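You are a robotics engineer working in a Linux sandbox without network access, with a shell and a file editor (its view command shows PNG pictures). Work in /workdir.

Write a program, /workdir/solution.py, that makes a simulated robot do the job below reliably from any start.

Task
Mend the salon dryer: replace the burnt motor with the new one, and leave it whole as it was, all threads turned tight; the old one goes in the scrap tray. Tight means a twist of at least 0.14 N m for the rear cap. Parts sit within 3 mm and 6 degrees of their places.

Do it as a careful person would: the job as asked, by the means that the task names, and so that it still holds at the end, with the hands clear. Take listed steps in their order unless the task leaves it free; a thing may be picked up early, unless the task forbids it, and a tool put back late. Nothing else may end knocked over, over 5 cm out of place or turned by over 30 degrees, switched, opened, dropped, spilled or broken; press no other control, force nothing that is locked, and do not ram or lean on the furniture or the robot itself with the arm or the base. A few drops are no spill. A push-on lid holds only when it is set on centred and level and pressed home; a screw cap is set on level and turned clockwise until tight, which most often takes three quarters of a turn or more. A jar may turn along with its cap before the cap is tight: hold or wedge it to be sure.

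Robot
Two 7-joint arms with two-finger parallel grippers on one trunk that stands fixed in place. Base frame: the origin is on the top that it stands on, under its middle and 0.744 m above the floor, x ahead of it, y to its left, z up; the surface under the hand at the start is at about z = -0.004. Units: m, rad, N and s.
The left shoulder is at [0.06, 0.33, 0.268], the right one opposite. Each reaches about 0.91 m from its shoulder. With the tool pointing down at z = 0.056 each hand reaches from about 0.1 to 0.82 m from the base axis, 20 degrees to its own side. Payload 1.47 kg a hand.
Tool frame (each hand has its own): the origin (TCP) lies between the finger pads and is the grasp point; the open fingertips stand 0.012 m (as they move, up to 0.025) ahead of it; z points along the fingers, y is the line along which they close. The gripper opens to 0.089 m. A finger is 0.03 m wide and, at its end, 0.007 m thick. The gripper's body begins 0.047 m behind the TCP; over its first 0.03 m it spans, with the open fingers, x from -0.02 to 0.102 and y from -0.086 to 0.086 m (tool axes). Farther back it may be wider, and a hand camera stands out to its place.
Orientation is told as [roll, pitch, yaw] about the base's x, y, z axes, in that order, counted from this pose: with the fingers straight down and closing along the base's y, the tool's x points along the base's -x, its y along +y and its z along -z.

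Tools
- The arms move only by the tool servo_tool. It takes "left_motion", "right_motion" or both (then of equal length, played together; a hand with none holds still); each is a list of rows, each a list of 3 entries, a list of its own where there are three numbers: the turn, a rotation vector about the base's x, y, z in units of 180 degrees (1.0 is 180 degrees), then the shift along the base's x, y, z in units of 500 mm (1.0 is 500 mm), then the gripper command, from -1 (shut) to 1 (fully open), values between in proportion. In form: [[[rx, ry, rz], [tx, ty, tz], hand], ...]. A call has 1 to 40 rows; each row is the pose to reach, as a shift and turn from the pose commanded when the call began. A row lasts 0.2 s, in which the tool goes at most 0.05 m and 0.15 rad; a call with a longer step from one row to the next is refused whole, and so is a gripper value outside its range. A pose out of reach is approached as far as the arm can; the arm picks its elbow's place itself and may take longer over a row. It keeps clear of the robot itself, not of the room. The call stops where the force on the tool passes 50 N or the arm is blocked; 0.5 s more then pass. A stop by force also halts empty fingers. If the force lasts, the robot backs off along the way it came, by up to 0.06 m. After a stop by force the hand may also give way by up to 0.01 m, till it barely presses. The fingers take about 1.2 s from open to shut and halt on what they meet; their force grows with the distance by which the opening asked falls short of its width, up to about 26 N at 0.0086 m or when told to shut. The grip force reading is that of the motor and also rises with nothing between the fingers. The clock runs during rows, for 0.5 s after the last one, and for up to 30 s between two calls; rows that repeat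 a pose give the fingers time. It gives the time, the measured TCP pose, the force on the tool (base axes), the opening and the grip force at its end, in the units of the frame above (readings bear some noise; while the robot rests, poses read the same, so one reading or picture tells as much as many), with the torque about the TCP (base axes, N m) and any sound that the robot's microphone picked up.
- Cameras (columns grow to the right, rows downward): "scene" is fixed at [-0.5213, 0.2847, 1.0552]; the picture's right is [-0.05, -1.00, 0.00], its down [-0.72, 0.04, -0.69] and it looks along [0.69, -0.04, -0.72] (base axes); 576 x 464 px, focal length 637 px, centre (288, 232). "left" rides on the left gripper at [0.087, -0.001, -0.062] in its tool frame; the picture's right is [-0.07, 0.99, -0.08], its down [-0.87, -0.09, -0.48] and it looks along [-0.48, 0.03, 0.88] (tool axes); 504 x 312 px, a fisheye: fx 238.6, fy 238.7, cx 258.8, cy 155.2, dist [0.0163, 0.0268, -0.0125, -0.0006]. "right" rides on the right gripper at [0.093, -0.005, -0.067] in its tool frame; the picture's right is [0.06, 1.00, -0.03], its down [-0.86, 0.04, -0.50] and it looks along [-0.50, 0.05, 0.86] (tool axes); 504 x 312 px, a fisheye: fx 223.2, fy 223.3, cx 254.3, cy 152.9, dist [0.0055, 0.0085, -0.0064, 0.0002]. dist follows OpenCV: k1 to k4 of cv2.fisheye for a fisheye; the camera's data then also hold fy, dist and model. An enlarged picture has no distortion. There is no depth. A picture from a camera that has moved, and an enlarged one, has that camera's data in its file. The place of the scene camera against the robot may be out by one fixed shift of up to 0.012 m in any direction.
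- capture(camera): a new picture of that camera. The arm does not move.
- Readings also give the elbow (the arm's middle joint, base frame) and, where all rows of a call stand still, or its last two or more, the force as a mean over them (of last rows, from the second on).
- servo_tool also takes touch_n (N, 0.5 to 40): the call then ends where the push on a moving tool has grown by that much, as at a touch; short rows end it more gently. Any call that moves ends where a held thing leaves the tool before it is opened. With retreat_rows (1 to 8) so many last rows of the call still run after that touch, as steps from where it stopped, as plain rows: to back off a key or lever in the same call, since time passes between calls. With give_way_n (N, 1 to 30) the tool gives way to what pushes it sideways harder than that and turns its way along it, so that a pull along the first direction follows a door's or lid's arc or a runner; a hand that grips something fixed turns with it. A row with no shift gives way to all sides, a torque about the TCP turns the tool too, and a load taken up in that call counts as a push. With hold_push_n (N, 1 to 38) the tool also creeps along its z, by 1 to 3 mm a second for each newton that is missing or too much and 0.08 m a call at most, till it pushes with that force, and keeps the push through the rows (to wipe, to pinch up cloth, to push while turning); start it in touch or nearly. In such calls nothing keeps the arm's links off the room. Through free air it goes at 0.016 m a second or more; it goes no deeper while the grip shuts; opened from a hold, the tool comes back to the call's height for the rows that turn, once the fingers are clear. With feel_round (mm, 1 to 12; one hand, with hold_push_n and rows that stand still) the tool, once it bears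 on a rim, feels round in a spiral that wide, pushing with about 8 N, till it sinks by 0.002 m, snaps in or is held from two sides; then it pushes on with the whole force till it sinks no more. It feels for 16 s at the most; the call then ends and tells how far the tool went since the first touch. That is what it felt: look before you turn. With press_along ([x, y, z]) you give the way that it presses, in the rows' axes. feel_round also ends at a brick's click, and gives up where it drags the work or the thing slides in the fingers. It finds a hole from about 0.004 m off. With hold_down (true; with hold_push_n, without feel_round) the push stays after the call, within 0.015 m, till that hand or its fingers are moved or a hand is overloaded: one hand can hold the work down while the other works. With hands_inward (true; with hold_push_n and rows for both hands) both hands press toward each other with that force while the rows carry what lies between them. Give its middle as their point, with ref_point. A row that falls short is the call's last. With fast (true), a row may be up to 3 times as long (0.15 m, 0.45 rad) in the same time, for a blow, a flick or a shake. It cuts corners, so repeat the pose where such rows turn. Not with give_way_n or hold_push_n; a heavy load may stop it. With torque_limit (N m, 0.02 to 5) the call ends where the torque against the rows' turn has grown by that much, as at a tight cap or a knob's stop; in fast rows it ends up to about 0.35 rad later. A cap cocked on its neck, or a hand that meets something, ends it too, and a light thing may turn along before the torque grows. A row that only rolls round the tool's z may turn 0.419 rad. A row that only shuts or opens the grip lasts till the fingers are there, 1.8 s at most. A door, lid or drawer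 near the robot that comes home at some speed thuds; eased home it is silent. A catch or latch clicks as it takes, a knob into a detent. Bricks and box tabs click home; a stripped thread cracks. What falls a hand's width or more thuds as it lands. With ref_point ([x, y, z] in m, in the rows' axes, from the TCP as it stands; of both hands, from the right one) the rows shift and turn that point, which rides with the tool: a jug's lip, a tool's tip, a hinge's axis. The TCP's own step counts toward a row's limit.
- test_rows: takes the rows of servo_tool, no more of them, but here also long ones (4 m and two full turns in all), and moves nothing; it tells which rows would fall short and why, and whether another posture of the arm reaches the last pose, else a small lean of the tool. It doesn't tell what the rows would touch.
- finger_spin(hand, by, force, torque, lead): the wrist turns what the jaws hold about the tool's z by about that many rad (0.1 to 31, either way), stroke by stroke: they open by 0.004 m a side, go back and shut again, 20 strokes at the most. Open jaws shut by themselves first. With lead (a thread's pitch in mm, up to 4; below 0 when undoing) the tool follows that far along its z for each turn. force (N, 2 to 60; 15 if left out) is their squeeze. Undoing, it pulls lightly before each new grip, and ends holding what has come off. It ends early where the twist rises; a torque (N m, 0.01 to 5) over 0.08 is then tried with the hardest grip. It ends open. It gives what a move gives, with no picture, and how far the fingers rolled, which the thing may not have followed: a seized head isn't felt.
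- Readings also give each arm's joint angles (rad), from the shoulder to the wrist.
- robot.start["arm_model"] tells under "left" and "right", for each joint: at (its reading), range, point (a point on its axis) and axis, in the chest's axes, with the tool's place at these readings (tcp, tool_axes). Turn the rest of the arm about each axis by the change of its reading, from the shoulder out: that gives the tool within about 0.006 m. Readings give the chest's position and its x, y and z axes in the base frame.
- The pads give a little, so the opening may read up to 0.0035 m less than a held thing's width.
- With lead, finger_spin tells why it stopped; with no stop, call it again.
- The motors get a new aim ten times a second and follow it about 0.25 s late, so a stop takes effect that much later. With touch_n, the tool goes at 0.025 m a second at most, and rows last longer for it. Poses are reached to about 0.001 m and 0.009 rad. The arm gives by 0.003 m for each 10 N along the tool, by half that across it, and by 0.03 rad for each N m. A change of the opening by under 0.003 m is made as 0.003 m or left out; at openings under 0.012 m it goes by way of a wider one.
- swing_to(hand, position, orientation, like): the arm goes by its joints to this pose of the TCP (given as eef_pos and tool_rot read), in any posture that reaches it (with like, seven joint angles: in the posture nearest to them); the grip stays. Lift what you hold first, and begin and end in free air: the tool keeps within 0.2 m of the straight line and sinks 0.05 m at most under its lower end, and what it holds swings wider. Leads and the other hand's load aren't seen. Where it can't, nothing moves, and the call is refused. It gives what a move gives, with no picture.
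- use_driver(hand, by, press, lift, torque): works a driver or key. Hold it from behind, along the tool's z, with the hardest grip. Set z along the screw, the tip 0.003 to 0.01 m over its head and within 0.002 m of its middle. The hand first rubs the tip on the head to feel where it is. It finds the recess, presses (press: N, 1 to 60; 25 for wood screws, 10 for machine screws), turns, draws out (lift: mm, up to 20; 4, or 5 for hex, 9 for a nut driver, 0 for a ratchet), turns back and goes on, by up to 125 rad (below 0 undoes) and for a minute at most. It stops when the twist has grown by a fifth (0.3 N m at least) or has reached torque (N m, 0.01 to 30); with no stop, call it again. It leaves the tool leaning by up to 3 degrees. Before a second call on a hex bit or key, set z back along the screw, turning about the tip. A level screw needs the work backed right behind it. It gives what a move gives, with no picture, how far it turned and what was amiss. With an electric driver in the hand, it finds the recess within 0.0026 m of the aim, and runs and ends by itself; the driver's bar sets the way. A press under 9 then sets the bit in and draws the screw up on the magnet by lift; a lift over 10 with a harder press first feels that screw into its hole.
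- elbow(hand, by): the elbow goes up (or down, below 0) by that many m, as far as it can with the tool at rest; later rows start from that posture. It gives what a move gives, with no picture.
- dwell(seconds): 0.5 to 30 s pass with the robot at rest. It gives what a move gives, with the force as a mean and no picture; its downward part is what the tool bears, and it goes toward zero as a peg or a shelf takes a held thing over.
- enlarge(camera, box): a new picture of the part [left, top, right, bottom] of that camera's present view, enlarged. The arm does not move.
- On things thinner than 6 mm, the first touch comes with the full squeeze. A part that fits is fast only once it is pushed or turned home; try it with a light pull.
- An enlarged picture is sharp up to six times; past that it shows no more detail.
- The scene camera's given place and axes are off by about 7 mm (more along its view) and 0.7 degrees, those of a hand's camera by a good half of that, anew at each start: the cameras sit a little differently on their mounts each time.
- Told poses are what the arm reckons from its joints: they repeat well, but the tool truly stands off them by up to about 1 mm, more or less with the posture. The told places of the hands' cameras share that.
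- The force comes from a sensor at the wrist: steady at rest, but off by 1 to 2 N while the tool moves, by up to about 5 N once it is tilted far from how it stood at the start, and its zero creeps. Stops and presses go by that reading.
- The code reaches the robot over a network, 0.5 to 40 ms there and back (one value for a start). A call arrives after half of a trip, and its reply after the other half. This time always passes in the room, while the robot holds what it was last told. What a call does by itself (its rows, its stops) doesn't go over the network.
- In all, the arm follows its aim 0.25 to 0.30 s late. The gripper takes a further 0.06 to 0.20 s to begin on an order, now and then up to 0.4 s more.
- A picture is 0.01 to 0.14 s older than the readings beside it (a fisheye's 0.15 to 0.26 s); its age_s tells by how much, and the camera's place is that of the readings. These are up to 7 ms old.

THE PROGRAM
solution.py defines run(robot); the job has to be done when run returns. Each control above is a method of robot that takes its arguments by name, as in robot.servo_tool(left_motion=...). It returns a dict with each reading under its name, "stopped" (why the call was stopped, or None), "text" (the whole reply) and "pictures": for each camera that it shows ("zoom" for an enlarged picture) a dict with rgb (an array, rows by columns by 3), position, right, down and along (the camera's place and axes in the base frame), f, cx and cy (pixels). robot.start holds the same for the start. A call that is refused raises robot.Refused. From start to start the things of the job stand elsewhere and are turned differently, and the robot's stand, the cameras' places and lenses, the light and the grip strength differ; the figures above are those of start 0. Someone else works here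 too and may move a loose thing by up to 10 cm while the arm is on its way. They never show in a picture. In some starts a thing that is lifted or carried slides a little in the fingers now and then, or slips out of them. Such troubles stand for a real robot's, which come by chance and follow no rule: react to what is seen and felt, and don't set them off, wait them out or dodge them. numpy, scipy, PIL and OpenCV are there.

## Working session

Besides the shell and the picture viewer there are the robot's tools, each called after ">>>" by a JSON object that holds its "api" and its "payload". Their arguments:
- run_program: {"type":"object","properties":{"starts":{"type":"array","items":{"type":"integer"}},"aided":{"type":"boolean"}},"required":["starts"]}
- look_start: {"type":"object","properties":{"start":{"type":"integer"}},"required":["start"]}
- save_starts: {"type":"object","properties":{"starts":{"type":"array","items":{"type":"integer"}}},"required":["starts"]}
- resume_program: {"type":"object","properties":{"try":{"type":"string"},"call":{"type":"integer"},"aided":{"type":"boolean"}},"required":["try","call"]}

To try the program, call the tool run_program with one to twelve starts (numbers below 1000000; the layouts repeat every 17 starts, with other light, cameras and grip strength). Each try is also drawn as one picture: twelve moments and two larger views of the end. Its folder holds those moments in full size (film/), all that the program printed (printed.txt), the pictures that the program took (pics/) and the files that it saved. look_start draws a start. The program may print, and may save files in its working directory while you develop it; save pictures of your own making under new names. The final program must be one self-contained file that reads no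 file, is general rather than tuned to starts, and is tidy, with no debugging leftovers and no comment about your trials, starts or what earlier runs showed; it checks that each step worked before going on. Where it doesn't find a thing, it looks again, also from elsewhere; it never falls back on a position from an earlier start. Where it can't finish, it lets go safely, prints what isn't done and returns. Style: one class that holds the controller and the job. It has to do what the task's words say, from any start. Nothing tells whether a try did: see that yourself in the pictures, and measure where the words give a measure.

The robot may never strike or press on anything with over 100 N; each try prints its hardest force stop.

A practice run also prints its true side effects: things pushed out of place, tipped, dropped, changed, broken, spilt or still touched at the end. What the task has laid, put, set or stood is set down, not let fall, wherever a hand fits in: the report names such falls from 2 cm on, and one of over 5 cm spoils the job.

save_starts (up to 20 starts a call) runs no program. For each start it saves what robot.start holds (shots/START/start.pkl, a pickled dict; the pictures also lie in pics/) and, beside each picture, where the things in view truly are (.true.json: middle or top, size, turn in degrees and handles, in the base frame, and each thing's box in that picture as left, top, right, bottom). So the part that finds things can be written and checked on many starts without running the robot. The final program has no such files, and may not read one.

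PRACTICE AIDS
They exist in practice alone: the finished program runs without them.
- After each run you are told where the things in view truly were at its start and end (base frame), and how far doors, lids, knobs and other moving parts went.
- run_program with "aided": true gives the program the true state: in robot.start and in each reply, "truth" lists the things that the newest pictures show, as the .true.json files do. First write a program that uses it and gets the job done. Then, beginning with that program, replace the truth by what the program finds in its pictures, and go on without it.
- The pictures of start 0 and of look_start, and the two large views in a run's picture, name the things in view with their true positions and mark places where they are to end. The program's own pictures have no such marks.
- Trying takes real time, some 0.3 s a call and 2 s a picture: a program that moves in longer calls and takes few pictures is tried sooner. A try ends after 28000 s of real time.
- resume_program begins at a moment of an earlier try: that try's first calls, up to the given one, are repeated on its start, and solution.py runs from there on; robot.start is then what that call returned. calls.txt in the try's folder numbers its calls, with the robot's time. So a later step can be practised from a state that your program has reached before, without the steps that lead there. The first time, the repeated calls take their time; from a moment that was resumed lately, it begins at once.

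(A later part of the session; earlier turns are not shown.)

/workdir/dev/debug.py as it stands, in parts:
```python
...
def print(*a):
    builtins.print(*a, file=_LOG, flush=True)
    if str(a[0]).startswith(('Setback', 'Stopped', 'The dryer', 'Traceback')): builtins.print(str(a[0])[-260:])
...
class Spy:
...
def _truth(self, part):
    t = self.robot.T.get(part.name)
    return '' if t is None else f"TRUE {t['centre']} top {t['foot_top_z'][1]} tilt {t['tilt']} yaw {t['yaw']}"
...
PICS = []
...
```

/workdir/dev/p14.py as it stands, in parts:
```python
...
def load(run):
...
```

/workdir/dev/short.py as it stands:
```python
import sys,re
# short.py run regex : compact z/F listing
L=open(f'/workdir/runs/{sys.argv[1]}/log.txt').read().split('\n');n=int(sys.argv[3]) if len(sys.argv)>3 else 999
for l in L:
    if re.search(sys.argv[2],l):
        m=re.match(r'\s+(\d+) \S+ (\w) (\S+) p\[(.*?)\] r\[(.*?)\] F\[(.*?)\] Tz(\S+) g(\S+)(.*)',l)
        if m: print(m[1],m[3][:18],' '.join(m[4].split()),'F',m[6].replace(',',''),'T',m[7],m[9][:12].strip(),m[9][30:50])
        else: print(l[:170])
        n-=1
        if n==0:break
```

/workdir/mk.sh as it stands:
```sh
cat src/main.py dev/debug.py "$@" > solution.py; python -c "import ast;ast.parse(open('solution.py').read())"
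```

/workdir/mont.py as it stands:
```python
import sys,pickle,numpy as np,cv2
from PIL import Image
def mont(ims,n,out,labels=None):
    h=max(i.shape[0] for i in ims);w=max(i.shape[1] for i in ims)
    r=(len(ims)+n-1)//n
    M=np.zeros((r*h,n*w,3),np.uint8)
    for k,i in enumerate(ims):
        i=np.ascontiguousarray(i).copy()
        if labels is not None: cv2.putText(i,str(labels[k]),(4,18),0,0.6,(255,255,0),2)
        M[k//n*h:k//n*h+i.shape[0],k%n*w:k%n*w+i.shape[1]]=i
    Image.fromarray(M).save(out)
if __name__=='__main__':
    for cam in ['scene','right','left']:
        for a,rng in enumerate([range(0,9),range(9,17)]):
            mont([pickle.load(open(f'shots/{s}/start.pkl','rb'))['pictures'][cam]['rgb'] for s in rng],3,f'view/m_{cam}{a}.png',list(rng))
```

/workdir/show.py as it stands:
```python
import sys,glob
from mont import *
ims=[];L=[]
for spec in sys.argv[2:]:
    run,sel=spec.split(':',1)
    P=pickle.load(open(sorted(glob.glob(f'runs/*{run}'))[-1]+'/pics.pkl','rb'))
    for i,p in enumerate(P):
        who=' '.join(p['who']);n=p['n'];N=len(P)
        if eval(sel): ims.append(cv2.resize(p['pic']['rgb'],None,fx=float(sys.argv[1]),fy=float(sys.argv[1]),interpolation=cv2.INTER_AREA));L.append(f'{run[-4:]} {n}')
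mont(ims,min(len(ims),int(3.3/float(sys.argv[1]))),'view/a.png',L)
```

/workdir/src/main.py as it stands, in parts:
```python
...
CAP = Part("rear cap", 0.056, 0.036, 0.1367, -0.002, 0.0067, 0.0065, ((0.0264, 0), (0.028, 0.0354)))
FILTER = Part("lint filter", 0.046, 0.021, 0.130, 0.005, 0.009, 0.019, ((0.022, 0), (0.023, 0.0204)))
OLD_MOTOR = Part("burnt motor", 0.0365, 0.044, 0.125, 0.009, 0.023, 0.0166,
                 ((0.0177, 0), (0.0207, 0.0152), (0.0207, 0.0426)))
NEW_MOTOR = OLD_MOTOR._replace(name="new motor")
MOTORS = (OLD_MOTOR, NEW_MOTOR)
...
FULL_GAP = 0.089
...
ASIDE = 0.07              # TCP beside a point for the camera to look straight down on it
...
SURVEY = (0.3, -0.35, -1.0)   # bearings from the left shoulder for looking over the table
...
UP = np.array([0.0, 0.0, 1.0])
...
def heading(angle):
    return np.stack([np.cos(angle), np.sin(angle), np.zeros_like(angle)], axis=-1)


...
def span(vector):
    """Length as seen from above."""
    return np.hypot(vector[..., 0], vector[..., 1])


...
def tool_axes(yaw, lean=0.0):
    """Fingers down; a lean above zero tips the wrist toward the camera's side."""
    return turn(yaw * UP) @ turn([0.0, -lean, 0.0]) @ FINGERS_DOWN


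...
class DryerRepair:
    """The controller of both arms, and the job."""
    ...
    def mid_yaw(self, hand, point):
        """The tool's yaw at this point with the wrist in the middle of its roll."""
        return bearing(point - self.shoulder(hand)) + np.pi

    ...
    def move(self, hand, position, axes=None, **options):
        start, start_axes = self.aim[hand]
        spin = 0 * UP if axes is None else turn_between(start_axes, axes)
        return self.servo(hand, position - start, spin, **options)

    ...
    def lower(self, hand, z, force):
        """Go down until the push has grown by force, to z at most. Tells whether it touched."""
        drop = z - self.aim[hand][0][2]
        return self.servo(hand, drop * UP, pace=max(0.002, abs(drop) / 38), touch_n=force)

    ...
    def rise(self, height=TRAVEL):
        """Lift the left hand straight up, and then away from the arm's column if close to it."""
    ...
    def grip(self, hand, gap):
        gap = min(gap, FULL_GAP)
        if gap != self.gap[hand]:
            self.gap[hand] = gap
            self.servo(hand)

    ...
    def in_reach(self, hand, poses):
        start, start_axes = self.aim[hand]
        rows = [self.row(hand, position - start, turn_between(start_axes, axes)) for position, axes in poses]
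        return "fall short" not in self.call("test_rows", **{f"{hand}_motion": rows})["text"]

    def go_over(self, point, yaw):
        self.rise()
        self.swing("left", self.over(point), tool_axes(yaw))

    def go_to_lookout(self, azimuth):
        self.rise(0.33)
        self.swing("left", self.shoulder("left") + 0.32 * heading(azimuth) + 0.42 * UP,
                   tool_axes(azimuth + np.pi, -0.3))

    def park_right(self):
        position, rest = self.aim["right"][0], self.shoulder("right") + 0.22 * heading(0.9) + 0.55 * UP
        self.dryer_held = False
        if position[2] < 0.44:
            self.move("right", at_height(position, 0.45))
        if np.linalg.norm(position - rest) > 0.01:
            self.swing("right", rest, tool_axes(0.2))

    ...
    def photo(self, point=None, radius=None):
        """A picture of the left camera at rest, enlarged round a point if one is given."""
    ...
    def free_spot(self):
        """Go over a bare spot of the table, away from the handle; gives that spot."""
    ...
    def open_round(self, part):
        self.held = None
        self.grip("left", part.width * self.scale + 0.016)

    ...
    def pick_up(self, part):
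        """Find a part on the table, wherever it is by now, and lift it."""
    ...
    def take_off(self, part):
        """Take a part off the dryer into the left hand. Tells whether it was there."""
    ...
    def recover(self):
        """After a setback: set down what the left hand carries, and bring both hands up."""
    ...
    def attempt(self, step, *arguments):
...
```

View /workdir/view/a.png

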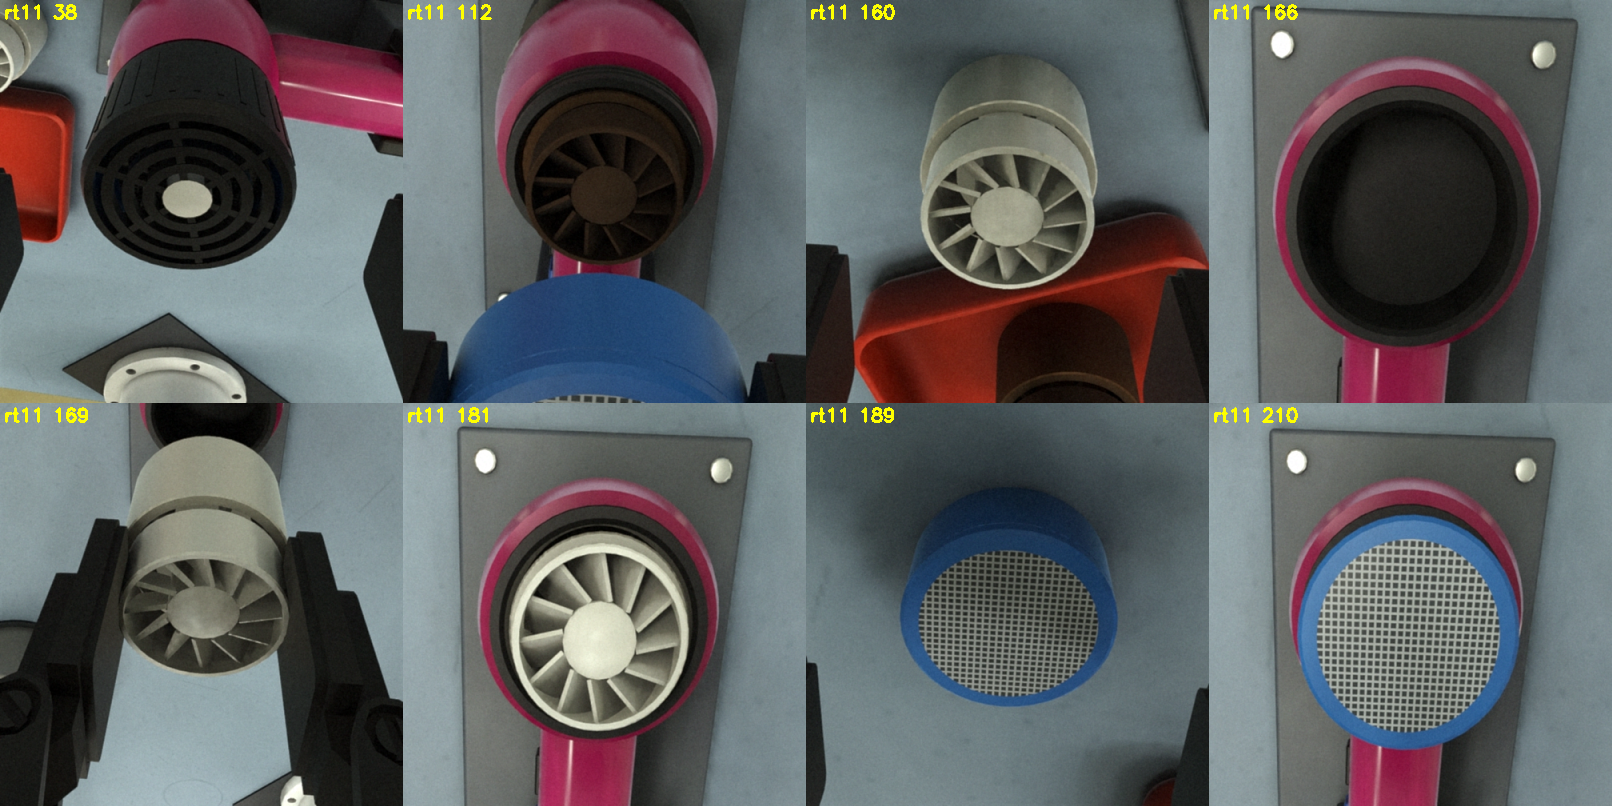

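>>> {"api": "run_program", "payload": {"starts": [100,101,102,103,104,105,106,107,108,109,110,111], "aided": true}}

```text
start 100: the program ran to its end; ended at 512 s after 294 calls; force stops 0; side effects: none; picture: runs/031_start100/film.png
truly, at the start (base frame, m): new motor middle [0.104, 0.1, 0.016], turned 33.0 degrees; lint filter middle [0.325, 0.114, 0.11], turned -139.0 degrees; rear cap middle [0.325, 0.114, 0.109], turned -11.0 degrees; scrap top [0.345, 0.294, -0.001], turned -83.0 degrees; leaflet middle [0.471, -0.109, 0.123], turned -145.0 degrees; salon dryer middle [0.268, 0.065, 0.05], turned -139.0 degrees; scrap tray middle [0.345, 0.294, 0.008], turned -83.0 degrees
truly, at the end (base frame, m): new motor middle [0.325, 0.114, 0.093], turned 164.0 degrees; lint filter middle [0.325, 0.114, 0.11], turned -139.0 degrees; rear cap middle [0.325, 0.114, 0.108], turned 108.0 degrees; burnt motor middle [0.346, 0.296, 0.02], turned 174.0 degrees; scrap top [0.345, 0.294, -0.001], turned -83.0 degrees; salon dryer middle [0.268, 0.065, 0.05], turned -139.0 degrees; leaflet middle [0.471, -0.109, 0.123], turned -145.0 degrees; scrap tray middle [0.345, 0.294, 0.008], turned -83.0 degrees
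The dryer is mended.

start 101: the program ran to its end; ended at 519 s after 309 calls; force stops 0; side effects: none; picture: runs/031_start101/film.png
truly, at the start (base frame, m): new motor middle [0.012, 0.199, 0.021], turned -126.0 degrees; lint filter middle [0.234, 0.199, 0.119], turned -88.0 degrees; rear cap middle [0.234, 0.199, 0.119], turned 88.0 degrees; scrap top [0.275, 0.366, 0.002], turned -84.0 degrees; leaflet middle [0.533, 0.109, 0.126], turned -91.0 degrees; salon dryer middle [0.237, 0.12, 0.056], turned -88.0 degrees; scrap tray middle [0.275, 0.366, 0.011], turned -84.0 degrees
truly, at the end (base frame, m): new motor middle [0.235, 0.199, 0.102], turned 75.0 degrees; lint filter middle [0.235, 0.198, 0.12], turned 118.0 degrees; rear cap middle [0.235, 0.199, 0.118], turned -47.0 degrees; burnt motor middle [0.278, 0.364, 0.025], turned -166.0 degrees; scrap top [0.275, 0.366, 0.002], turned -84.0 degrees; salon dryer middle [0.237, 0.119, 0.056], turned -88.0 degrees; scrap tray middle [0.275, 0.366, 0.011], turned -84.0 degrees; leaflet middle [0.533, 0.109, 0.126], turned -91.0 degrees
The dryer is mended.

start 102: the program ran to its end; ended at 418 s after 323 calls; force stops 0; side effects: hd burnt was dropped, not set down; picture: runs/031_start102/film.png
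truly, at the start (base frame, m): new motor middle [0.321, 0.059, 0.018], turned -73.0 degrees; lint filter middle [0.247, 0.111, 0.117], turned -133.0 degrees; rear cap middle [0.247, 0.111, 0.116], turned -46.0 degrees; scrap top [0.234, 0.308, 0.0], turned -78.0 degrees; leaflet middle [0.498, 0.008, 0.139], turned -133.0 degrees; salon dryer middle [0.192, 0.053, 0.054], turned -133.0 degrees; scrap tray middle [0.234, 0.308, 0.009], turned -78.0 degrees
truly, at the end (base frame, m): new motor middle [0.321, 0.059, 0.018], turned -73.0 degrees; lint filter middle [0.388, 0.292, 0.006], turned -173.0 degrees; rear cap middle [0.347, 0.2, 0.014], turned -42.0 degrees; burnt motor middle [0.199, 0.324, 0.021], turned 91.0 degrees; scrap top [0.23, 0.321, 0.0], turned -75.0 degrees
Setback: stopped (left hand): the held thing left the tool; the commanded pose is now the measured one
Stopped: the burnt motor is not to be seen standing on the table. Not done: put the burnt motor in the scrap tray; fit the new motor; fit the lint filter; screw the rear cap tight.

start 103: the program ran to its end; ended at 527 s after 301 calls; force stops 0; side effects: none; picture: runs/031_start103/film.png
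truly, at the start (base frame, m): new motor middle [0.107, 0.205, 0.018], turned 12.0 degrees; lint filter middle [0.313, 0.25, 0.113], turned -86.0 degrees; rear cap middle [0.313, 0.25, 0.112], turned 6.0 degrees; scrap top [0.192, 0.321, 0.001], turned -82.0 degrees; leaflet middle [0.551, 0.165, 0.13], turned -97.0 degrees; salon dryer middle [0.318, 0.174, 0.052], turned -86.0 degrees; scrap tray middle [0.192, 0.321, 0.008], turned -82.0 degrees
truly, at the end (base frame, m): new motor middle [0.314, 0.25, 0.096], turned 175.0 degrees; lint filter middle [0.314, 0.25, 0.113], turned -98.0 degrees; rear cap middle [0.314, 0.25, 0.111], turned 161.0 degrees; burnt motor middle [0.214, 0.317, 0.022], turned -174.0 degrees; scrap top [0.192, 0.321, 0.001], turned -82.0 degrees; salon dryer middle [0.318, 0.174, 0.052], turned -87.0 degrees; leaflet middle [0.551, 0.165, 0.13], turned -97.0 degrees; scrap tray middle [0.192, 0.321, 0.008], turned -82.0 degrees
The dryer is mended.

start 104: the program ran to its end; ended at 522 s after 293 calls; force stops 0; side effects: none; picture: runs/031_start104/film.png
truly, at the start (base frame, m): new motor middle [0.233, 0.208, 0.02], turned -109.0 degrees; lint filter middle [0.322, 0.18, 0.12], turned -94.0 degrees; rear cap middle [0.322, 0.18, 0.118], turned -94.0 degrees; scrap top [0.24, 0.345, 0.001], turned -43.0 degrees; leaflet middle [0.56, 0.102, 0.133], turned -102.0 degrees; salon dryer middle [0.317, 0.099, 0.055], turned -94.0 degrees; scrap tray middle [0.24, 0.345, 0.011], turned -43.0 degrees
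truly, at the end (base frame, m): new motor middle [0.323, 0.179, 0.102], turned 145.0 degrees; lint filter middle [0.323, 0.179, 0.12], turned -98.0 degrees; rear cap middle [0.323, 0.179, 0.118], turned 88.0 degrees; burnt motor middle [0.25, 0.353, 0.024], turned -176.0 degrees; scrap top [0.24, 0.345, 0.001], turned -43.0 degrees; salon dryer middle [0.317, 0.099, 0.055], turned -94.0 degrees; leaflet middle [0.56, 0.102, 0.133], turned -102.0 degrees; scrap tray middle [0.24, 0.345, 0.011], turned -43.0 degrees
The dryer is mended.

start 105: the program ran to its end; ended at 530 s after 308 calls; force stops 0; side effects: none; picture: runs/031_start105/film.png
truly, at the start (base frame, m): new motor middle [0.226, 0.195, 0.014], turned 29.0 degrees; lint filter middle [0.356, 0.145, 0.109], turned -128.0 degrees; rear cap middle [0.356, 0.145, 0.108], turned -10.0 degrees; scrap top [0.274, 0.311, -0.003], turned -120.0 degrees; leaflet middle [0.514, -0.002, 0.131], turned -139.0 degrees; salon dryer middle [0.309, 0.085, 0.048], turned -128.0 degrees; scrap tray middle [0.274, 0.311, 0.005], turned -120.0 degrees
truly, at the end (base frame, m): new motor middle [0.356, 0.144, 0.092], turned 177.0 degrees; lint filter middle [0.356, 0.144, 0.109], turned -133.0 degrees; rear cap middle [0.356, 0.144, 0.107], turned 159.0 degrees; burnt motor middle [0.277, 0.31, 0.018], turned 170.0 degrees; scrap top [0.274, 0.311, -0.003], turned -120.0 degrees; salon dryer middle [0.308, 0.085, 0.048], turned -129.0 degrees; leaflet middle [0.514, -0.002, 0.131], turned -139.0 degrees; scrap tray middle [0.274, 0.311, 0.005], turned -120.0 degrees
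The dryer is mended.

start 106: the program ran to its end; ended at 534 s after 326 calls; force stops 0; side effects: none; picture: runs/031_start106/film.png
truly, at the start (base frame, m): new motor middle [0.186, 0.085, 0.014], turned 172.0 degrees; lint filter middle [0.347, 0.214, 0.111], turned -90.0 degrees; rear cap middle [0.347, 0.214, 0.11], turned 43.0 degrees; scrap top [0.241, 0.384, -0.005], turned -119.0 degrees; salon dryer middle [0.347, 0.135, 0.048], turned -90.0 degrees; leaflet middle [0.601, 0.088, 0.13], turned -94.0 degrees; scrap tray middle [0.241, 0.384, 0.003], turned -119.0 degrees
truly, at the end (base frame, m): new motor middle [0.348, 0.214, 0.094], turned -30.0 degrees; lint filter middle [0.348, 0.213, 0.111], turned -102.0 degrees; rear cap middle [0.348, 0.214, 0.109], turned -15.0 degrees; burnt motor middle [0.243, 0.385, 0.017], turned -165.0 degrees; scrap top [0.241, 0.384, -0.005], turned -119.0 degrees; salon dryer middle [0.347, 0.135, 0.048], turned -91.0 degrees; leaflet middle [0.601, 0.088, 0.13], turned -94.0 degrees; scrap tray middle [0.241, 0.384, 0.003], turned -119.0 degrees
Setback: stopped in row 5 (left hand): the held thing left the tool; the commanded pose is now the measured one
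The dryer is mended.

start 107: the program ran to its end; ended at 513 s after 302 calls; force stops 0; side effects: none; picture: runs/031_start107/film.png
truly, at the start (base frame, m): new motor middle [0.076, 0.135, 0.017], turned -68.0 degrees; lint filter middle [0.292, 0.141, 0.117], turned -130.0 degrees; rear cap middle [0.292, 0.141, 0.116], turned -12.0 degrees; scrap top [0.272, 0.315, -0.001], turned -123.0 degrees; leaflet middle [0.474, 0.039, 0.133], turned -143.0 degrees; salon dryer middle [0.24, 0.08, 0.053], turned -130.0 degrees; scrap tray middle [0.272, 0.315, 0.008], turned -123.0 degrees
truly, at the end (base frame, m): lint filter middle [0.292, 0.139, 0.117], turned -131.0 degrees; rear cap middle [0.292, 0.14, 0.115], turned -32.0 degrees; burnt motor middle [0.276, 0.312, 0.021], turned 176.0 degrees; scrap top [0.272, 0.315, -0.001], turned -123.0 degrees; salon dryer middle [0.24, 0.079, 0.053], turned -131.0 degrees; leaflet middle [0.474, 0.039, 0.133], turned -143.0 degrees; scrap tray middle [0.272, 0.315, 0.008], turned -123.0 degrees
The dryer is mended.

start 108: the program ran to its end; ended at 396 s after 271 calls; force stops 0; side effects: none; picture: runs/031_start108/film.png
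truly, at the start (base frame, m): new motor middle [0.036, 0.107, 0.012], turned 162.0 degrees; lint filter middle [0.323, 0.16, 0.107], turned -129.0 degrees; rear cap middle [0.323, 0.16, 0.106], turned -129.0 degrees; scrap top [0.267, 0.302, -0.005], turned -119.0 degrees; leaflet middle [0.454, -0.052, 0.128], turned -109.0 degrees; salon dryer middle [0.275, 0.101, 0.046], turned -129.0 degrees; scrap tray middle [0.267, 0.302, 0.004], turned -119.0 degrees
truly, at the end (base frame, m): new motor middle [-0.005, 0.149, 0.012], turned 165.0 degrees; lint filter middle [0.516, 0.255, 0.001], turned 168.0 degrees; rear cap middle [0.415, 0.26, 0.008], turned -140.0 degrees; burnt motor middle [0.27, 0.298, 0.016], turned 165.0 degrees; scrap top [0.267, 0.302, -0.005], turned -119.0 degrees; salon dryer middle [0.275, 0.101, 0.046], turned -129.0 degrees; scrap tray middle [0.267, 0.302, 0.004], turned -119.0 degrees
Setback: the left hand fell short
Setback: the left hand fell short
Setback: the left hand fell short
Setback: the left hand fell short
Setback: the left hand fell short
Stopped: the left hand fell short. Not done: fit the new motor; fit the lint filter; screw the rear cap tight.

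start 109: the program ran to its end; ended at 502 s after 292 calls; force stops 0; side effects: none; picture: runs/031_start109/film.png
truly, at the start (base frame, m): new motor middle [0.327, 0.182, 0.016], turned 70.0 degrees; lint filter middle [0.291, 0.073, 0.117], turned -132.0 degrees; rear cap middle [0.291, 0.073, 0.116], turned 36.0 degrees; scrap top [0.442, 0.25, -0.002], turned -133.0 degrees; leaflet middle [0.507, -0.035, 0.13], turned -139.0 degrees; salon dryer middle [0.237, 0.013, 0.052], turned -132.0 degrees; scrap tray middle [0.442, 0.25, 0.006], turned -133.0 degrees
truly, at the end (base frame, m): new motor middle [0.291, 0.072, 0.099], turned -179.0 degrees; lint filter middle [0.291, 0.072, 0.117], turned -64.0 degrees; rear cap middle [0.291, 0.073, 0.115], turned 170.0 degrees; burnt motor middle [0.443, 0.25, 0.02], turned 168.0 degrees; scrap top [0.442, 0.25, -0.002], turned -133.0 degrees; salon dryer middle [0.236, 0.013, 0.052], turned -133.0 degrees; leaflet middle [0.507, -0.035, 0.13], turned -139.0 degrees; scrap tray middle [0.442, 0.25, 0.006], turned -133.0 degrees
The dryer is mended.

start 110: the program ran to its end; ended at 506 s after 292 calls; force stops 0; side effects: none; picture: runs/031_start110/film.png
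truly, at the start (base frame, m): new motor middle [0.197, 0.164, 0.017], turned -65.0 degrees; lint filter middle [0.314, 0.082, 0.111], turned -133.0 degrees; rear cap middle [0.314, 0.082, 0.11], turned -133.0 degrees; scrap top [0.389, 0.249, 0.0], turned -116.0 degrees; leaflet middle [0.541, -0.043, 0.133], turned -124.0 degrees; salon dryer middle [0.262, 0.027, 0.051], turned -133.0 degrees; scrap tray middle [0.389, 0.249, 0.009], turned -116.0 degrees
truly, at the end (base frame, m): new motor middle [0.314, 0.082, 0.095], turned 77.0 degrees; lint filter middle [0.314, 0.081, 0.112], turned -134.0 degrees; rear cap middle [0.314, 0.082, 0.11], turned 151.0 degrees; burnt motor middle [0.39, 0.249, 0.022], turned 167.0 degrees; scrap top [0.389, 0.249, 0.0], turned -116.0 degrees; salon dryer middle [0.261, 0.027, 0.051], turned -134.0 degrees; leaflet middle [0.541, -0.043, 0.133], turned -124.0 degrees; scrap tray middle [0.389, 0.249, 0.009], turned -116.0 degrees
The dryer is mended.

start 111: the program ran to its end; ended at 546 s after 329 calls; force stops 0; side effects: none; picture: runs/031_start111/film.png
truly, at the start (base frame, m): new motor middle [0.115, -0.006, 0.019], turned -85.0 degrees; lint filter middle [0.313, 0.145, 0.12], turned -96.0 degrees; rear cap middle [0.313, 0.145, 0.118], turned -96.0 degrees; scrap top [0.296, 0.278, 0.001], turned -126.0 degrees; scrap tray middle [0.296, 0.278, 0.009], turned -126.0 degrees; leaflet middle [0.574, 0.199, 0.126], turned -113.0 degrees; salon dryer middle [0.304, 0.064, 0.055], turned -96.0 degrees
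truly, at the end (base frame, m): new motor middle [0.313, 0.145, 0.102], turned 80.0 degrees; lint filter middle [0.314, 0.145, 0.12], turned -108.0 degrees; rear cap middle [0.313, 0.145, 0.118], turned 96.0 degrees; burnt motor middle [0.298, 0.278, 0.023], turned 166.0 degrees; scrap top [0.296, 0.278, 0.001], turned -126.0 degrees; salon dryer middle [0.304, 0.064, 0.055], turned -97.0 degrees; scrap tray middle [0.296, 0.278, 0.009], turned -126.0 degrees; leaflet middle [0.574, 0.199, 0.126], turned -113.0 degrees
The dryer is mended.
```

```bash
cd /workdir && python dev/short.py 031_start102 "scrap_old|Setback|burnt|put_down" 32 | cut -c1-170; echo; python dev/short.py 031_start108 "Setback|TEST|REACH|REFUSED|pick_up|grasp|SIGHT new.*> \[" 48 | tail -34| cut -c1-170
```

```text
74 move_clear<put_dow 346.6 199.9 55.7 F 0.3 0.3 0.1 T -0.01  
75 lower<put_down<put 346.8 200.2 31.4 F 0.2 0.5 1.2 T -0.02 TOUCH 
76 grip<open_round<pu 346.7 200.2 31.4 F 0.2 0.1 0.3 T -0.02  
77 rise<put_down<put_ 346. 200.2 216.1 F 0.3 0.4 0.1 T 0.0  
SIGHT burnt motor [0.2463 0.1114 0.1308] -> [0.2494 0.1147 0.1308] TRUE [0.247, 0.111, 0.101] top 0.124 tilt 1 yaw -133.0
120 move_clear<put_dow 386.4 292.1 48.3 F 0.1 0.1 0.3 T -0.01  
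121 lower<put_down<put 387.6 292.4 22.6 F 0.1 0.0 0.5 T -0.01 TOUCH 
122 grip<open_round<pu 386.7 292.3 22.5 F 0.1 -0.3 0.2 T -0.01  
123 rise<put_down<put_ 386.8 292.2 216.6 F 0.1 0.2 0.2 T -0.02  
128 top_on_dryer<take_ 246.7 111.7 158.8 F 0.4 0.3 0.2 T -0.03  
FELT burnt motor [0.2463 0.1114 0.1226] [0.2463 0.1114 0.1228] TRUE [0.247, 0.111, 0.1] top 0.122 tilt 0 yaw -133.0
   open burnt motor TRUE [0.247, 0.111, 0.1] top 0.122 tilt 0 yaw -133.0
132 draw_up<take_off<s 246.5 111. 166.7 F 0.3 0.1 -0.7 T -0.02  
Setback: stopped (left hand): the held thing left the tool; the commanded pose is now the measured one
141 hold_dryer<take_of 191.4 47. 97.3 F -1.4 0.1 2.6 T -0.04  
146 top_on_dryer<take_ 246.4 111.3 153.4 F 0.3 0.7 -0.1 T -0.01  
FELT burnt motor None [0.2463 0.1114 0.1228] TRUE [0.199, 0.324, 0.021] top 0.05 tilt 90 yaw 91.0
147 park_right<scrap_o 191.5 46.1 446.6 F -0.7 -0.6 -0.3 T -0.01  
148 swing<park_right<s 196.9 -157.5 550.2 F -0.3 -0.4 0.0 T 0.01  
   open burnt motor TRUE [0.199, 0.324, 0.021] top 0.05 tilt 90 yaw 91.0
SIGHT burnt motor [0.2676 0.1944 0.0408] -> None TRUE [0.199, 0.324, 0.021] top 0.05 tilt 90 yaw 91.0
SIGHT burnt motor [0.3229 0.0642 0.0408] -> None TRUE [0.199, 0.324, 0.021] top 0.05 tilt 90 yaw 91.0
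SIGHT burnt motor [0.3509 0.2002 0.0408] -> None TRUE [0.199, 0.324, 0.021] top 0.05 tilt 90 yaw 91.0
SIGHT burnt motor [-0.2651  0.1802  0.0408] -> None TRUE [0.199, 0.324, 0.021] top 0.05 tilt 90 yaw 91.0
SIGHT burnt motor [0.3869 0.2922 0.0408] -> None TRUE [0.199, 0.324, 0.021] top 0.05 tilt 90 yaw 91.0
SIGHT burnt motor [ 0.1429 -0.2438  0.0408] -> None TRUE [0.199, 0.324, 0.021] top 0.05 tilt 90 yaw 91.0
SIGHT burnt motor [0.2749 0.5562 0.0408] -> None TRUE [0.199, 0.324, 0.021] top 0.05 tilt 90 yaw 91.0
SIGHT burnt motor [0.7069 0.3562 0.0408] -> None TRUE [0.199, 0.324, 0.021] top 0.05 tilt 90 yaw 91.0
SIGHT burnt motor [0.6789 0.2922 0.0408] -> None TRUE [0.199, 0.324, 0.021] top 0.05 tilt 90 yaw 91.0
SIGHT burnt motor [0.2909 0.2882 0.0408] -> None TRUE [0.199, 0.324, 0.021] top 0.05 tilt 90 yaw 91.0
SIGHT burnt motor [0.3189 0.0642 0.0408] -> None TRUE [0.199, 0.324, 0.021] top 0.05 tilt 90 yaw 91.0
SIGHT burnt motor [0.3509 0.1962 0.0408] -> None TRUE [0.199, 0.324, 0.021] top 0.05 tilt 90 yaw 91.0

REACH [0.2688 0.2984 0.0475] [0. 0.]
SIGHT new motor [0.0308 0.1084 0.0331] -> [0.0348 0.1074 0.0331] TRUE [0.036, 0.107, 0.012] top 0.033 tilt 0 yaw 162.0
196 grip<open_round<pi 233.2 60.5 419.9 F 0.0 0.8 -0.1 T 0.0  
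   TEST left hand would fall short: row 2 (row 2: the arm would meet the robot's body; short by 0.014 m and 0.0 rad; no clear posture reaches the last pose from here; it 
   TEST left hand would fall short: row 1, 2 (row 1: the arm would meet the robot's body; short by 0.036 m and 0.0 rad; no clear posture reaches the last pose from here; 
REACH [0.0348 0.1074 0.0421] [0.2 0. ]
SIGHT new motor [0.0348 0.1074 0.0331] -> [0.0367 0.1076 0.0331] TRUE [0.036, 0.107, 0.012] top 0.033 tilt 0 yaw 162.0
205 move_clear<pick_up 36.7 108. 82.9 F 0.2 0.3 -0.3 T 0.03  
SIGHT new motor [-0.0012  0.1444  0.0331] -> [-0.006   0.1497  0.0331] TRUE [-0.005, 0.149, 0.012] top 0.033 tilt 0 yaw 165.0
215 grip<open_round<pi 233.4 61. 419.8 F 0.0 1.0 -0.2 T 0.0  
REACH [-0.006   0.1497  0.0421] [-0.4  0. ]
SIGHT new motor [-0.006   0.1497  0.0331] -> [-0.0038  0.1497  0.0331] TRUE [-0.005, 0.149, 0.012] top 0.033 tilt 0 yaw 165.0
220 move_clear<pick_up -4.4 149.8 82.4 F 0.3 0.5 0.2 T 0.03  
SIGHT new motor [-0.0038  0.1497  0.0331] -> [-0.0043  0.1492  0.0331] TRUE [-0.005, 0.149, 0.012] top 0.033 tilt 0 yaw 165.0
223 move_clear<grasp<p -4. 149.6 80.4 F 0.1 0.5 0.0 T 0.03 left hand o ached as far as the 
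Setback: the left hand fell short
226 grip<open_round<pi -3.9 149.8 210.5 F -0.1 0.4 -0.1 T 0.02  
REACH [-0.0043  0.1492  0.0421] [0. 0.]
SIGHT new motor [-0.0043  0.1492  0.0331] -> [-0.0039  0.1496  0.0331] TRUE [-0.005, 0.149, 0.012] top 0.033 tilt 0 yaw 165.0
231 move_clear<pick_up -3.2 149.6 82.9 F 0.1 0.3 0.1 T 0.03  
SIGHT new motor [-0.0039  0.1496  0.0331] -> [-0.0041  0.1497  0.0331] TRUE [-0.005, 0.149, 0.012] top 0.033 tilt 0 yaw 165.0
234 move_clear<grasp<p -3.5 149.3 80.5 F 0.2 0.2 0.1 T 0.03 left hand o ached as far as the 
Setback: the left hand fell short
237 grip<open_round<pi -3.9 149.9 210. F 0.0 0.5 0.1 T 0.03  
REACH [-0.0041  0.1497  0.0421] [0. 0.]
SIGHT new motor [-0.0041  0.1497  0.0331] -> [-0.0038  0.1497  0.0331] TRUE [-0.005, 0.149, 0.012] top 0.033 tilt 0 yaw 165.0
242 move_clear<pick_up -3.8 149.8 82.9 F 0.1 0.4 0.0 T 0.04  
SIGHT new motor [-0.0038  0.1497  0.0331] -> [-0.0043  0.1493  0.0331] TRUE [-0.005, 0.149, 0.012] top 0.033 tilt 0 yaw 165.0
245 move_clear<grasp<p -4.2 149.8 82.1 F 0.1 0.4 0.0 T 0.04 left hand o ached as far as the 
Setback: the left hand fell short
248 grip<open_round<pi -3.6 150.1 209.8 F 0.2 0.4 0.0 T 0.03  
REACH [-0.0043  0.1493  0.0421] [0. 0.]
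SIGHT new motor [-0.0043  0.1493  0.0331] -> [-0.004   0.1497  0.0331] TRUE [-0.005, 0.149, 0.012] top 0.033 tilt 0 yaw 165.0
253 move_clear<pick_up -3.7 149.5 82.7 F -0.1 0.3 0.2 T 0.04  
```

View /workdir/runs/031_start102/film.png

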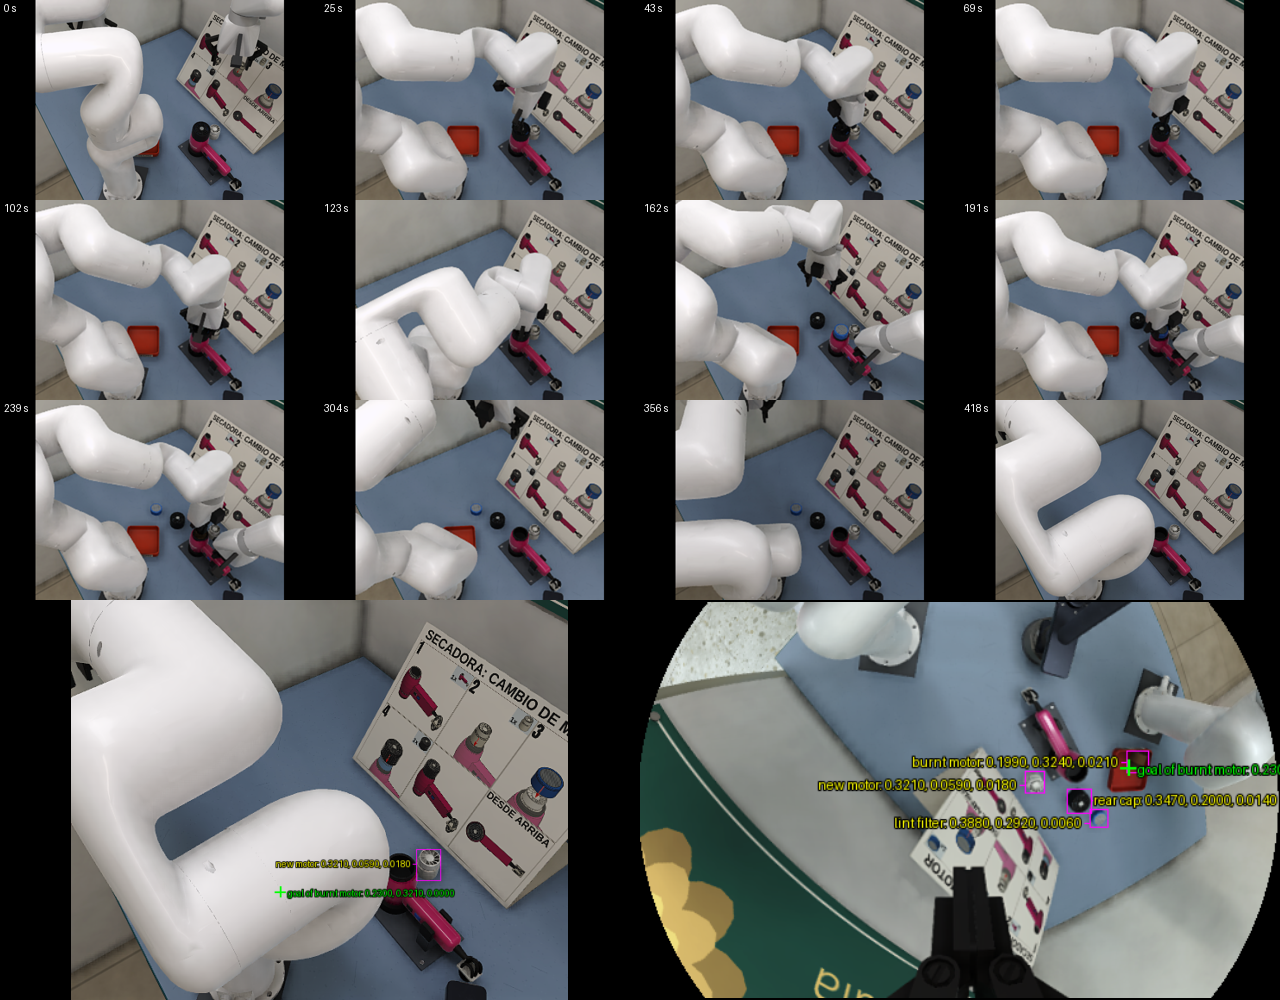

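```bash
cd /workdir && grep -E "^  (21[5-9]|22[0-9]) " runs/031_start108/log.txt | cut -c1-330; grep -E "^  (13[0-9]) " runs/031_start102/log.txt | cut -c1-250; grep -n -B6 -A3 "Setback" runs/031_start106/log.txt | cut -c1-200; sed -n 216,223p runs/031_start108/calls.txt | cut -c1-300
```

```text
  215 326.1 l grip<open_round<pick_up p[233.4  61.  419.8] r[0.0, 0.302, 2.141] F[0.0, 1.0, -0.2] Tz0.0 g0.0516
  216 327.9 l swing<go_over<reach_for p[ -5.9 150.  210.1] r[-0.005, -0.002, 0.82] F[0.0, 0.4, -0.2] Tz0.03 g0.0516
  220 334.8 l move_clear<pick_up<set_in p[ -4.4 149.8  82.4] r[-0.004, -0.002, 0.824] F[0.3, 0.5, 0.2] Tz0.03 g0.0516
  223 336.7 l move_clear<grasp<pick_up p[ -4.  149.6  80.4] r[-0.004, 0.0, 0.824] F[0.1, 0.5, 0.0] Tz0.03 g0.0516 left hand out of reach, approached as far as the arm can: row 1 (row 1: the arm would meet the robot's body; short by 0.018 m and 0.0 rad)
  224 337.9 l grip<recover<<module> p[ -4.  149.6  80.4] r[-0.004, 0.0, 0.824] F[0.1, 0.4, 0.1] Tz0.03 g0.0676
  225 339.2 l rise<recover<<module> p[ -3.8 149.9 210.4] r[-0.004, 0.002, 0.824] F[0.0, 0.3, 0.0] Tz0.02 g0.0676
  226 340.4 l grip<open_round<pick_up p[ -3.9 149.8 210.5] r[-0.004, 0.002, 0.824] F[-0.1, 0.4, -0.1] Tz0.02 g0.0516
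  227 341.9 l swing<go_over<reach_for p[ -4.4 149.5 210.4] r[-0.002, 0.0, 1.23] F[0.3, 0.5, 0.0] Tz0.03 g0.0516
  130 243.3 l move_clear<grasp<take_off p[246.5 111.3 131.8] r[-0.002, 0.0, -2.307] F[0.2, 0.4, 0.0] Tz-0.01 g0.0524
  131 245.2 l grip<squeeze<grasp p[246.5 111.3 131.7] r[-0.002, 0.0, -2.307] F[0.4, 0.1, 0.7] Tz-0.02 g0.0373
  132 249.4 l draw_up<take_off<scrap_old_motor p[246.5 111.  166.7] r[0.0, 0.0, -2.307] F[0.3, 0.1, -0.7] Tz-0.02 g0.0373
  133 250.4 l rise<draw_up<take_off p[245.8 112.1 216.6] r[-0.002, 0.0, -2.306] F[0.1, 0.2, -0.4] Tz-0.01 g0.0373
  134 252.2 l swing<go_over<reach_for p[267.6 194.5 222.3] r[0.003, -0.002, -2.663] F[0.1, 0.6, -0.3] Tz-0.02 g0.0008 heard: thud stopped (left hand): the held thing left the tool; the commanded pose is now the measured one
  135 253.6 l grip<recover<<module> p[267.7 193.6 222.8] r[0.005, -0.002, -2.663] F[0.1, 0.2, 0.0] Tz-0.02 g0.0167
  136 256.0 r park_right<recover<<module> p[191.8  46.  446. ] r[0.447, 0.0, -0.469] F[-0.4, -0.6, -0.3] Tz-0.01 g0.0
  137 257.9 r swing<park_right<recover p[ 197.  -158.1  549.6] r[0.001, 0.004, 0.199] F[-0.1, -0.4, -0.3] Tz0.01 g0.0
  138 260.0 r swing<hold_dryer<take_off p[190.8  46.5 393.5] r[0.449, -0.003, -0.47] F[-0.2, -0.7, 0.2] Tz0.01 g0.0
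  139 271.8 r move_clear<hold_dryer<take_off p[191.4  45.9 113.8] r[0.449, -0.003, -0.471] F[-0.5, -0.3, -0.2] Tz-0.01 g0.0
148-  185 309.9 l move_clear<pick_up<set_in p[186.1  84.7  85.9] r[-0.002, 0.0, 2.047] F[-0.3, 0.0, 0.5] Tz0.0 g0.0528
149-SIGHT new motor [0.1864 0.0847 0.0359] -> [0.1863 0.0845 0.0359] TRUE [0.186, 0.085, 0.014] top 0.035 tilt 0 yaw 172.0
150-   open new motor TRUE [0.186, 0.085, 0.014] top 0.035 tilt 0 yaw 172.0
151-  188 313.3 l move_clear<grasp<pick_up p[185.7  84.9  45.2] r[-0.002, 0.0, 2.047] F[-0.1, -0.1, 0.3] Tz0.01 g0.0528
152-  189 314.7 l grip<squeeze<grasp p[185.6  84.9  45.3] r[-0.002, 0.0, 2.047] F[-0.2, -0.3, 0.6] Tz0.0 g0.036
153-  190 316.2 l rise<pick_up<set_in p[186.2  84.5 186.8] r[0.0, 0.004, 2.047] F[0.1, 0.3, 0.4] Tz-0.01 g0.0 stopped in row 5 (left hand): the held thing left the tool; the commanded pose is now the 
154:Setback: stopped in row 5 (left hand): the held thing left the tool; the commanded pose is now the measured one
155-  191 317.4 l grip<recover<<module> p[186.2  84.6 186.6] r[0.0, 0.002, 2.047] F[-0.1, 0.4, 0.2] Tz-0.01 g0.0161
156-  192 318.1 l rise<recover<<module> p[186.4  84.7 212.4] r[0.0, 0.004, 2.047] F[-0.2, 0.0, 0.5] Tz-0.01 g0.0161
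157-  193 319.9 l grip<open_round<pick_up p[186.4  84.8 212.3] r[0.0, 0.004, 2.047] F[-0.2, 0.0, 0.3] Tz-0.01 g0.0521
216 327.9 s swing_to
217 328.0 s test_rows
218 329.0 s dwell
219 329.0 s enlarge
220 334.8 s servo_tool
221 335.9 s dwell
222 335.9 s enlarge
223 336.7 s servo_tool
```

```bash
cd /workdir && python show.py 0.8 "031_start102:n>147 and p['args'] and np.linalg.norm(p['args'][0][:2]-[0.199,0.324])<0.08"; cat dev/xbase.py | head -40; python - <<'EOF'
import pickle,numpy as np
s=pickle.load(open('/workdir/shots/0/start.pkl','rb'));print(s['arm_model']['left']['range'])
EOF
```

```text
import numpy as np, cv2, pickle, time
from scipy.spatial.transform import Rotation as Rot
np.set_printoptions(precision=4,suppress=True,linewidth=200)
DOWN=np.diag([-1.,1,-1])
def ori(yaw,pitch=0.): return Rot.from_euler('xyz',[0,pitch,yaw]).as_matrix()@DOWN
def project(p,X):
    X=np.asarray(X,float)-p['position']
    x,y,z=X@p['right'],X@p['down'],X@p['along']
    if p.get('model')=='fisheye':
        r=np.hypot(x,y)+1e-12; t=np.arctan2(r,z); k=p['dist']
        d=t*(1+k[0]*t**2+k[1]*t**4+k[2]*t**6+k[3]*t**8)
        return np.stack([p['cx']+p['f']*d*x/r,p['cy']+p['fy']*d*y/r],-1)
    return np.stack([p['cx']+p['f']*x/z,p['cy']+p['f']*y/z],-1)
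class X:
    def __init__(s,robot):
        s.robot=robot; s.r=robot.start; s.grip={'left':1.,'right':1.}; s.T={}
        s.upd(robot.start); s.cp={};s.cR={}
        for h in s.grip: s.sync(h)
    def sync(s,h): s.cp[h]=s.pos(h); s.cR[h]=s.R(h)
    def upd(s,r):
        if 'left_eef_pos' in r: s.r=r
        for t in r.get('truth',[]): s.T[t['name']]=t
        return r
    def pos(s,h): return np.array(s.r[h+'_eef_pos'])
    def R(s,h): return Rot.from_euler('xyz',s.r[h+'_tool_rot']).as_matrix()@DOWN
    def show(s,h,tag):
        r=s.r
        extra=[l for l in r['text'].split('\n') if not l.startswith(('left_','right_','chest','time'))]
        print(tag,'t',r['time'],'p',r[h+'_eef_pos'],'err',np.round(1000*(s.pos(h)-s.cp[h]),1),'rot',r[h+'_tool_rot'],'F',r[h+'_ft_force'],'T',r[h+'_ft_torque'],'gap',r[h+'_finger_gap'],r[h+'_gripper_force'],[('TOUCH' if 'changed by as much' in e else e[:200]) for e in extra if 'joints allow' not in e])
    def rows(s,h,d,rv,g,step=0.045,hold=0):
        n=max(1,int(np.ceil(max(np.linalg.norm(d)/step,np.linalg.norm(rv)/0.14))))
        rows=[[list(map(float,rv*k/n/np.pi)),list(map(float,d*k/n/0.5)),float(g)] for k in range(1,n+1)]
        return rows+[rows[-1]]*hold
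    def rel(s,h,d=(0,0,0),rv=(0,0,0),g=None,step=0.045,hold=0,tag='',**kw):
        if g is not None: s.grip[h]=g
        s.upd(s.robot.servo_tool(**{h+'_motion':s.rows(h,np.array(d,float),np.array(rv,float),s.grip[h],step,hold)},**kw))
        s.cp[h]=s.cp[h]+d; s.cR[h]=Rot.from_rotvec(rv).as_matrix()@s.cR[h]
        if s.r['stopped'] or 'hold_push_n' in kw or 'give_way_n' in kw: s.sync(h)
        if tag is not None: s.show(h,tag)
        return s.r
[[-3.05433, 3.05433], [-2.02458, 2.05949], [-3.05433, 3.05433], [-0.05236, 3.15905], [-3.05433, 3.05433], [-1.65806, 3.10669], [-3.05433, 3.05433]]Traceback (most recent call last):
  File "/workdir/show.py", line 10, in <module>
    mont(ims,min(len(ims),int(3.3/float(sys.argv[1]))),'view/a.png',L)
    ~~~~^^^^^^^^^^^^^^^^^^^^^^^^^^^^^^^^^^^^^^^^^^^^^^^^^^^^^^^^^^^^^^
  File "/workdir/mont.py", line 4, in mont
    h=max(i.shape[0] for i in ims);w=max(i.shape[1] for i in ims)
ValueError: max() iterable argument is empty
```

View /workdir/view/a.png

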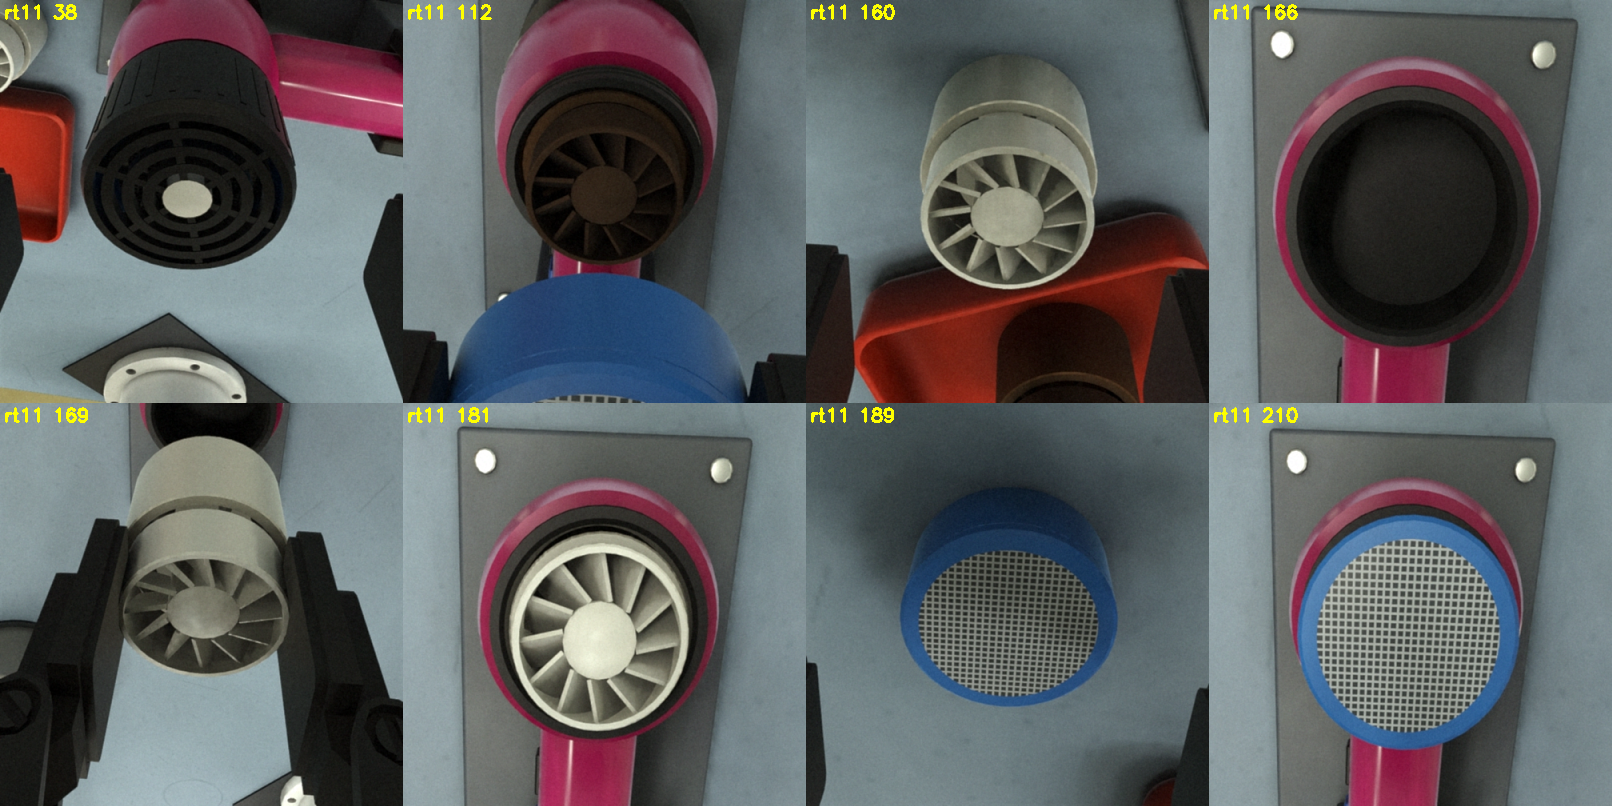

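```bash
cd /workdir && cat > dev/x_topple.py <<'EOF'

def topple(self, roll):
    part = self.held
    spot = self.free_spot()
    for r in (roll, -roll, 1.6, -1.6, 2.2, -2.2):
        yaw = self.mid_yaw("left", spot) + r
        ax = tool_axes(yaw, -1.1)
        if span(spot - 0.15 * ax[:, 2] - self.axis) < 0.16: continue
        self.go_over(spot, yaw)
        if self.in_reach("left", [(spot + 0.12 * UP, ax), (spot + 0.06 * UP, ax)]): break
    self.move("left", spot + 0.12 * UP, ax)
    self.lower("left", spot[2] + 0.06, 3)
    self.open_round(part); self.on_dryer.discard(part); self.places[part] = spot + 0.04 * UP
    self.rise()
def run(robot):
    s = DryerRepair(Spy(robot))
    try:
        s.attempt(s.survey); s.attempt(s.measure_table); s.attempt(s.remove, CAP); s.attempt(s.remove, FILTER)
        try:
            s.take_off(OLD_MOTOR); s.park_right(); topple(s, 1.3)
        except Setback as e: print('Setback', e); s.recover()
        def f(): s.pick_up(NEW_MOTOR); topple(s, 2.0)
        s.attempt(f)
        s.grip("left", FULL_GAP)
        for a in SURVEY:
            s.go_to_lookout(a); s.photo()
            for p in MOTORS: s.photo(np.array(s.robot.T[p.name]['centre']), 0.09)
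        for p in MOTORS:
            c = np.array(s.robot.T[p.name]['centre']); print('The dryer', _truth(s, p))
            for r in (-1.5, 0.5):
                yaw = s.mid_yaw("left", c) + r
                s.go_over(c + ASIDE * heading(yaw), yaw); s.photo(c, 0.06)
                s.go_over(c, yaw); s.photo(c, 0.06)
    except Exception: print(traceback.format_exc())
    finally:
        pickle.dump(PICS, open('pics.pkl', 'wb'))
EOF
sh mk.sh dev/x_topple.py
```

```text
(no output)
```

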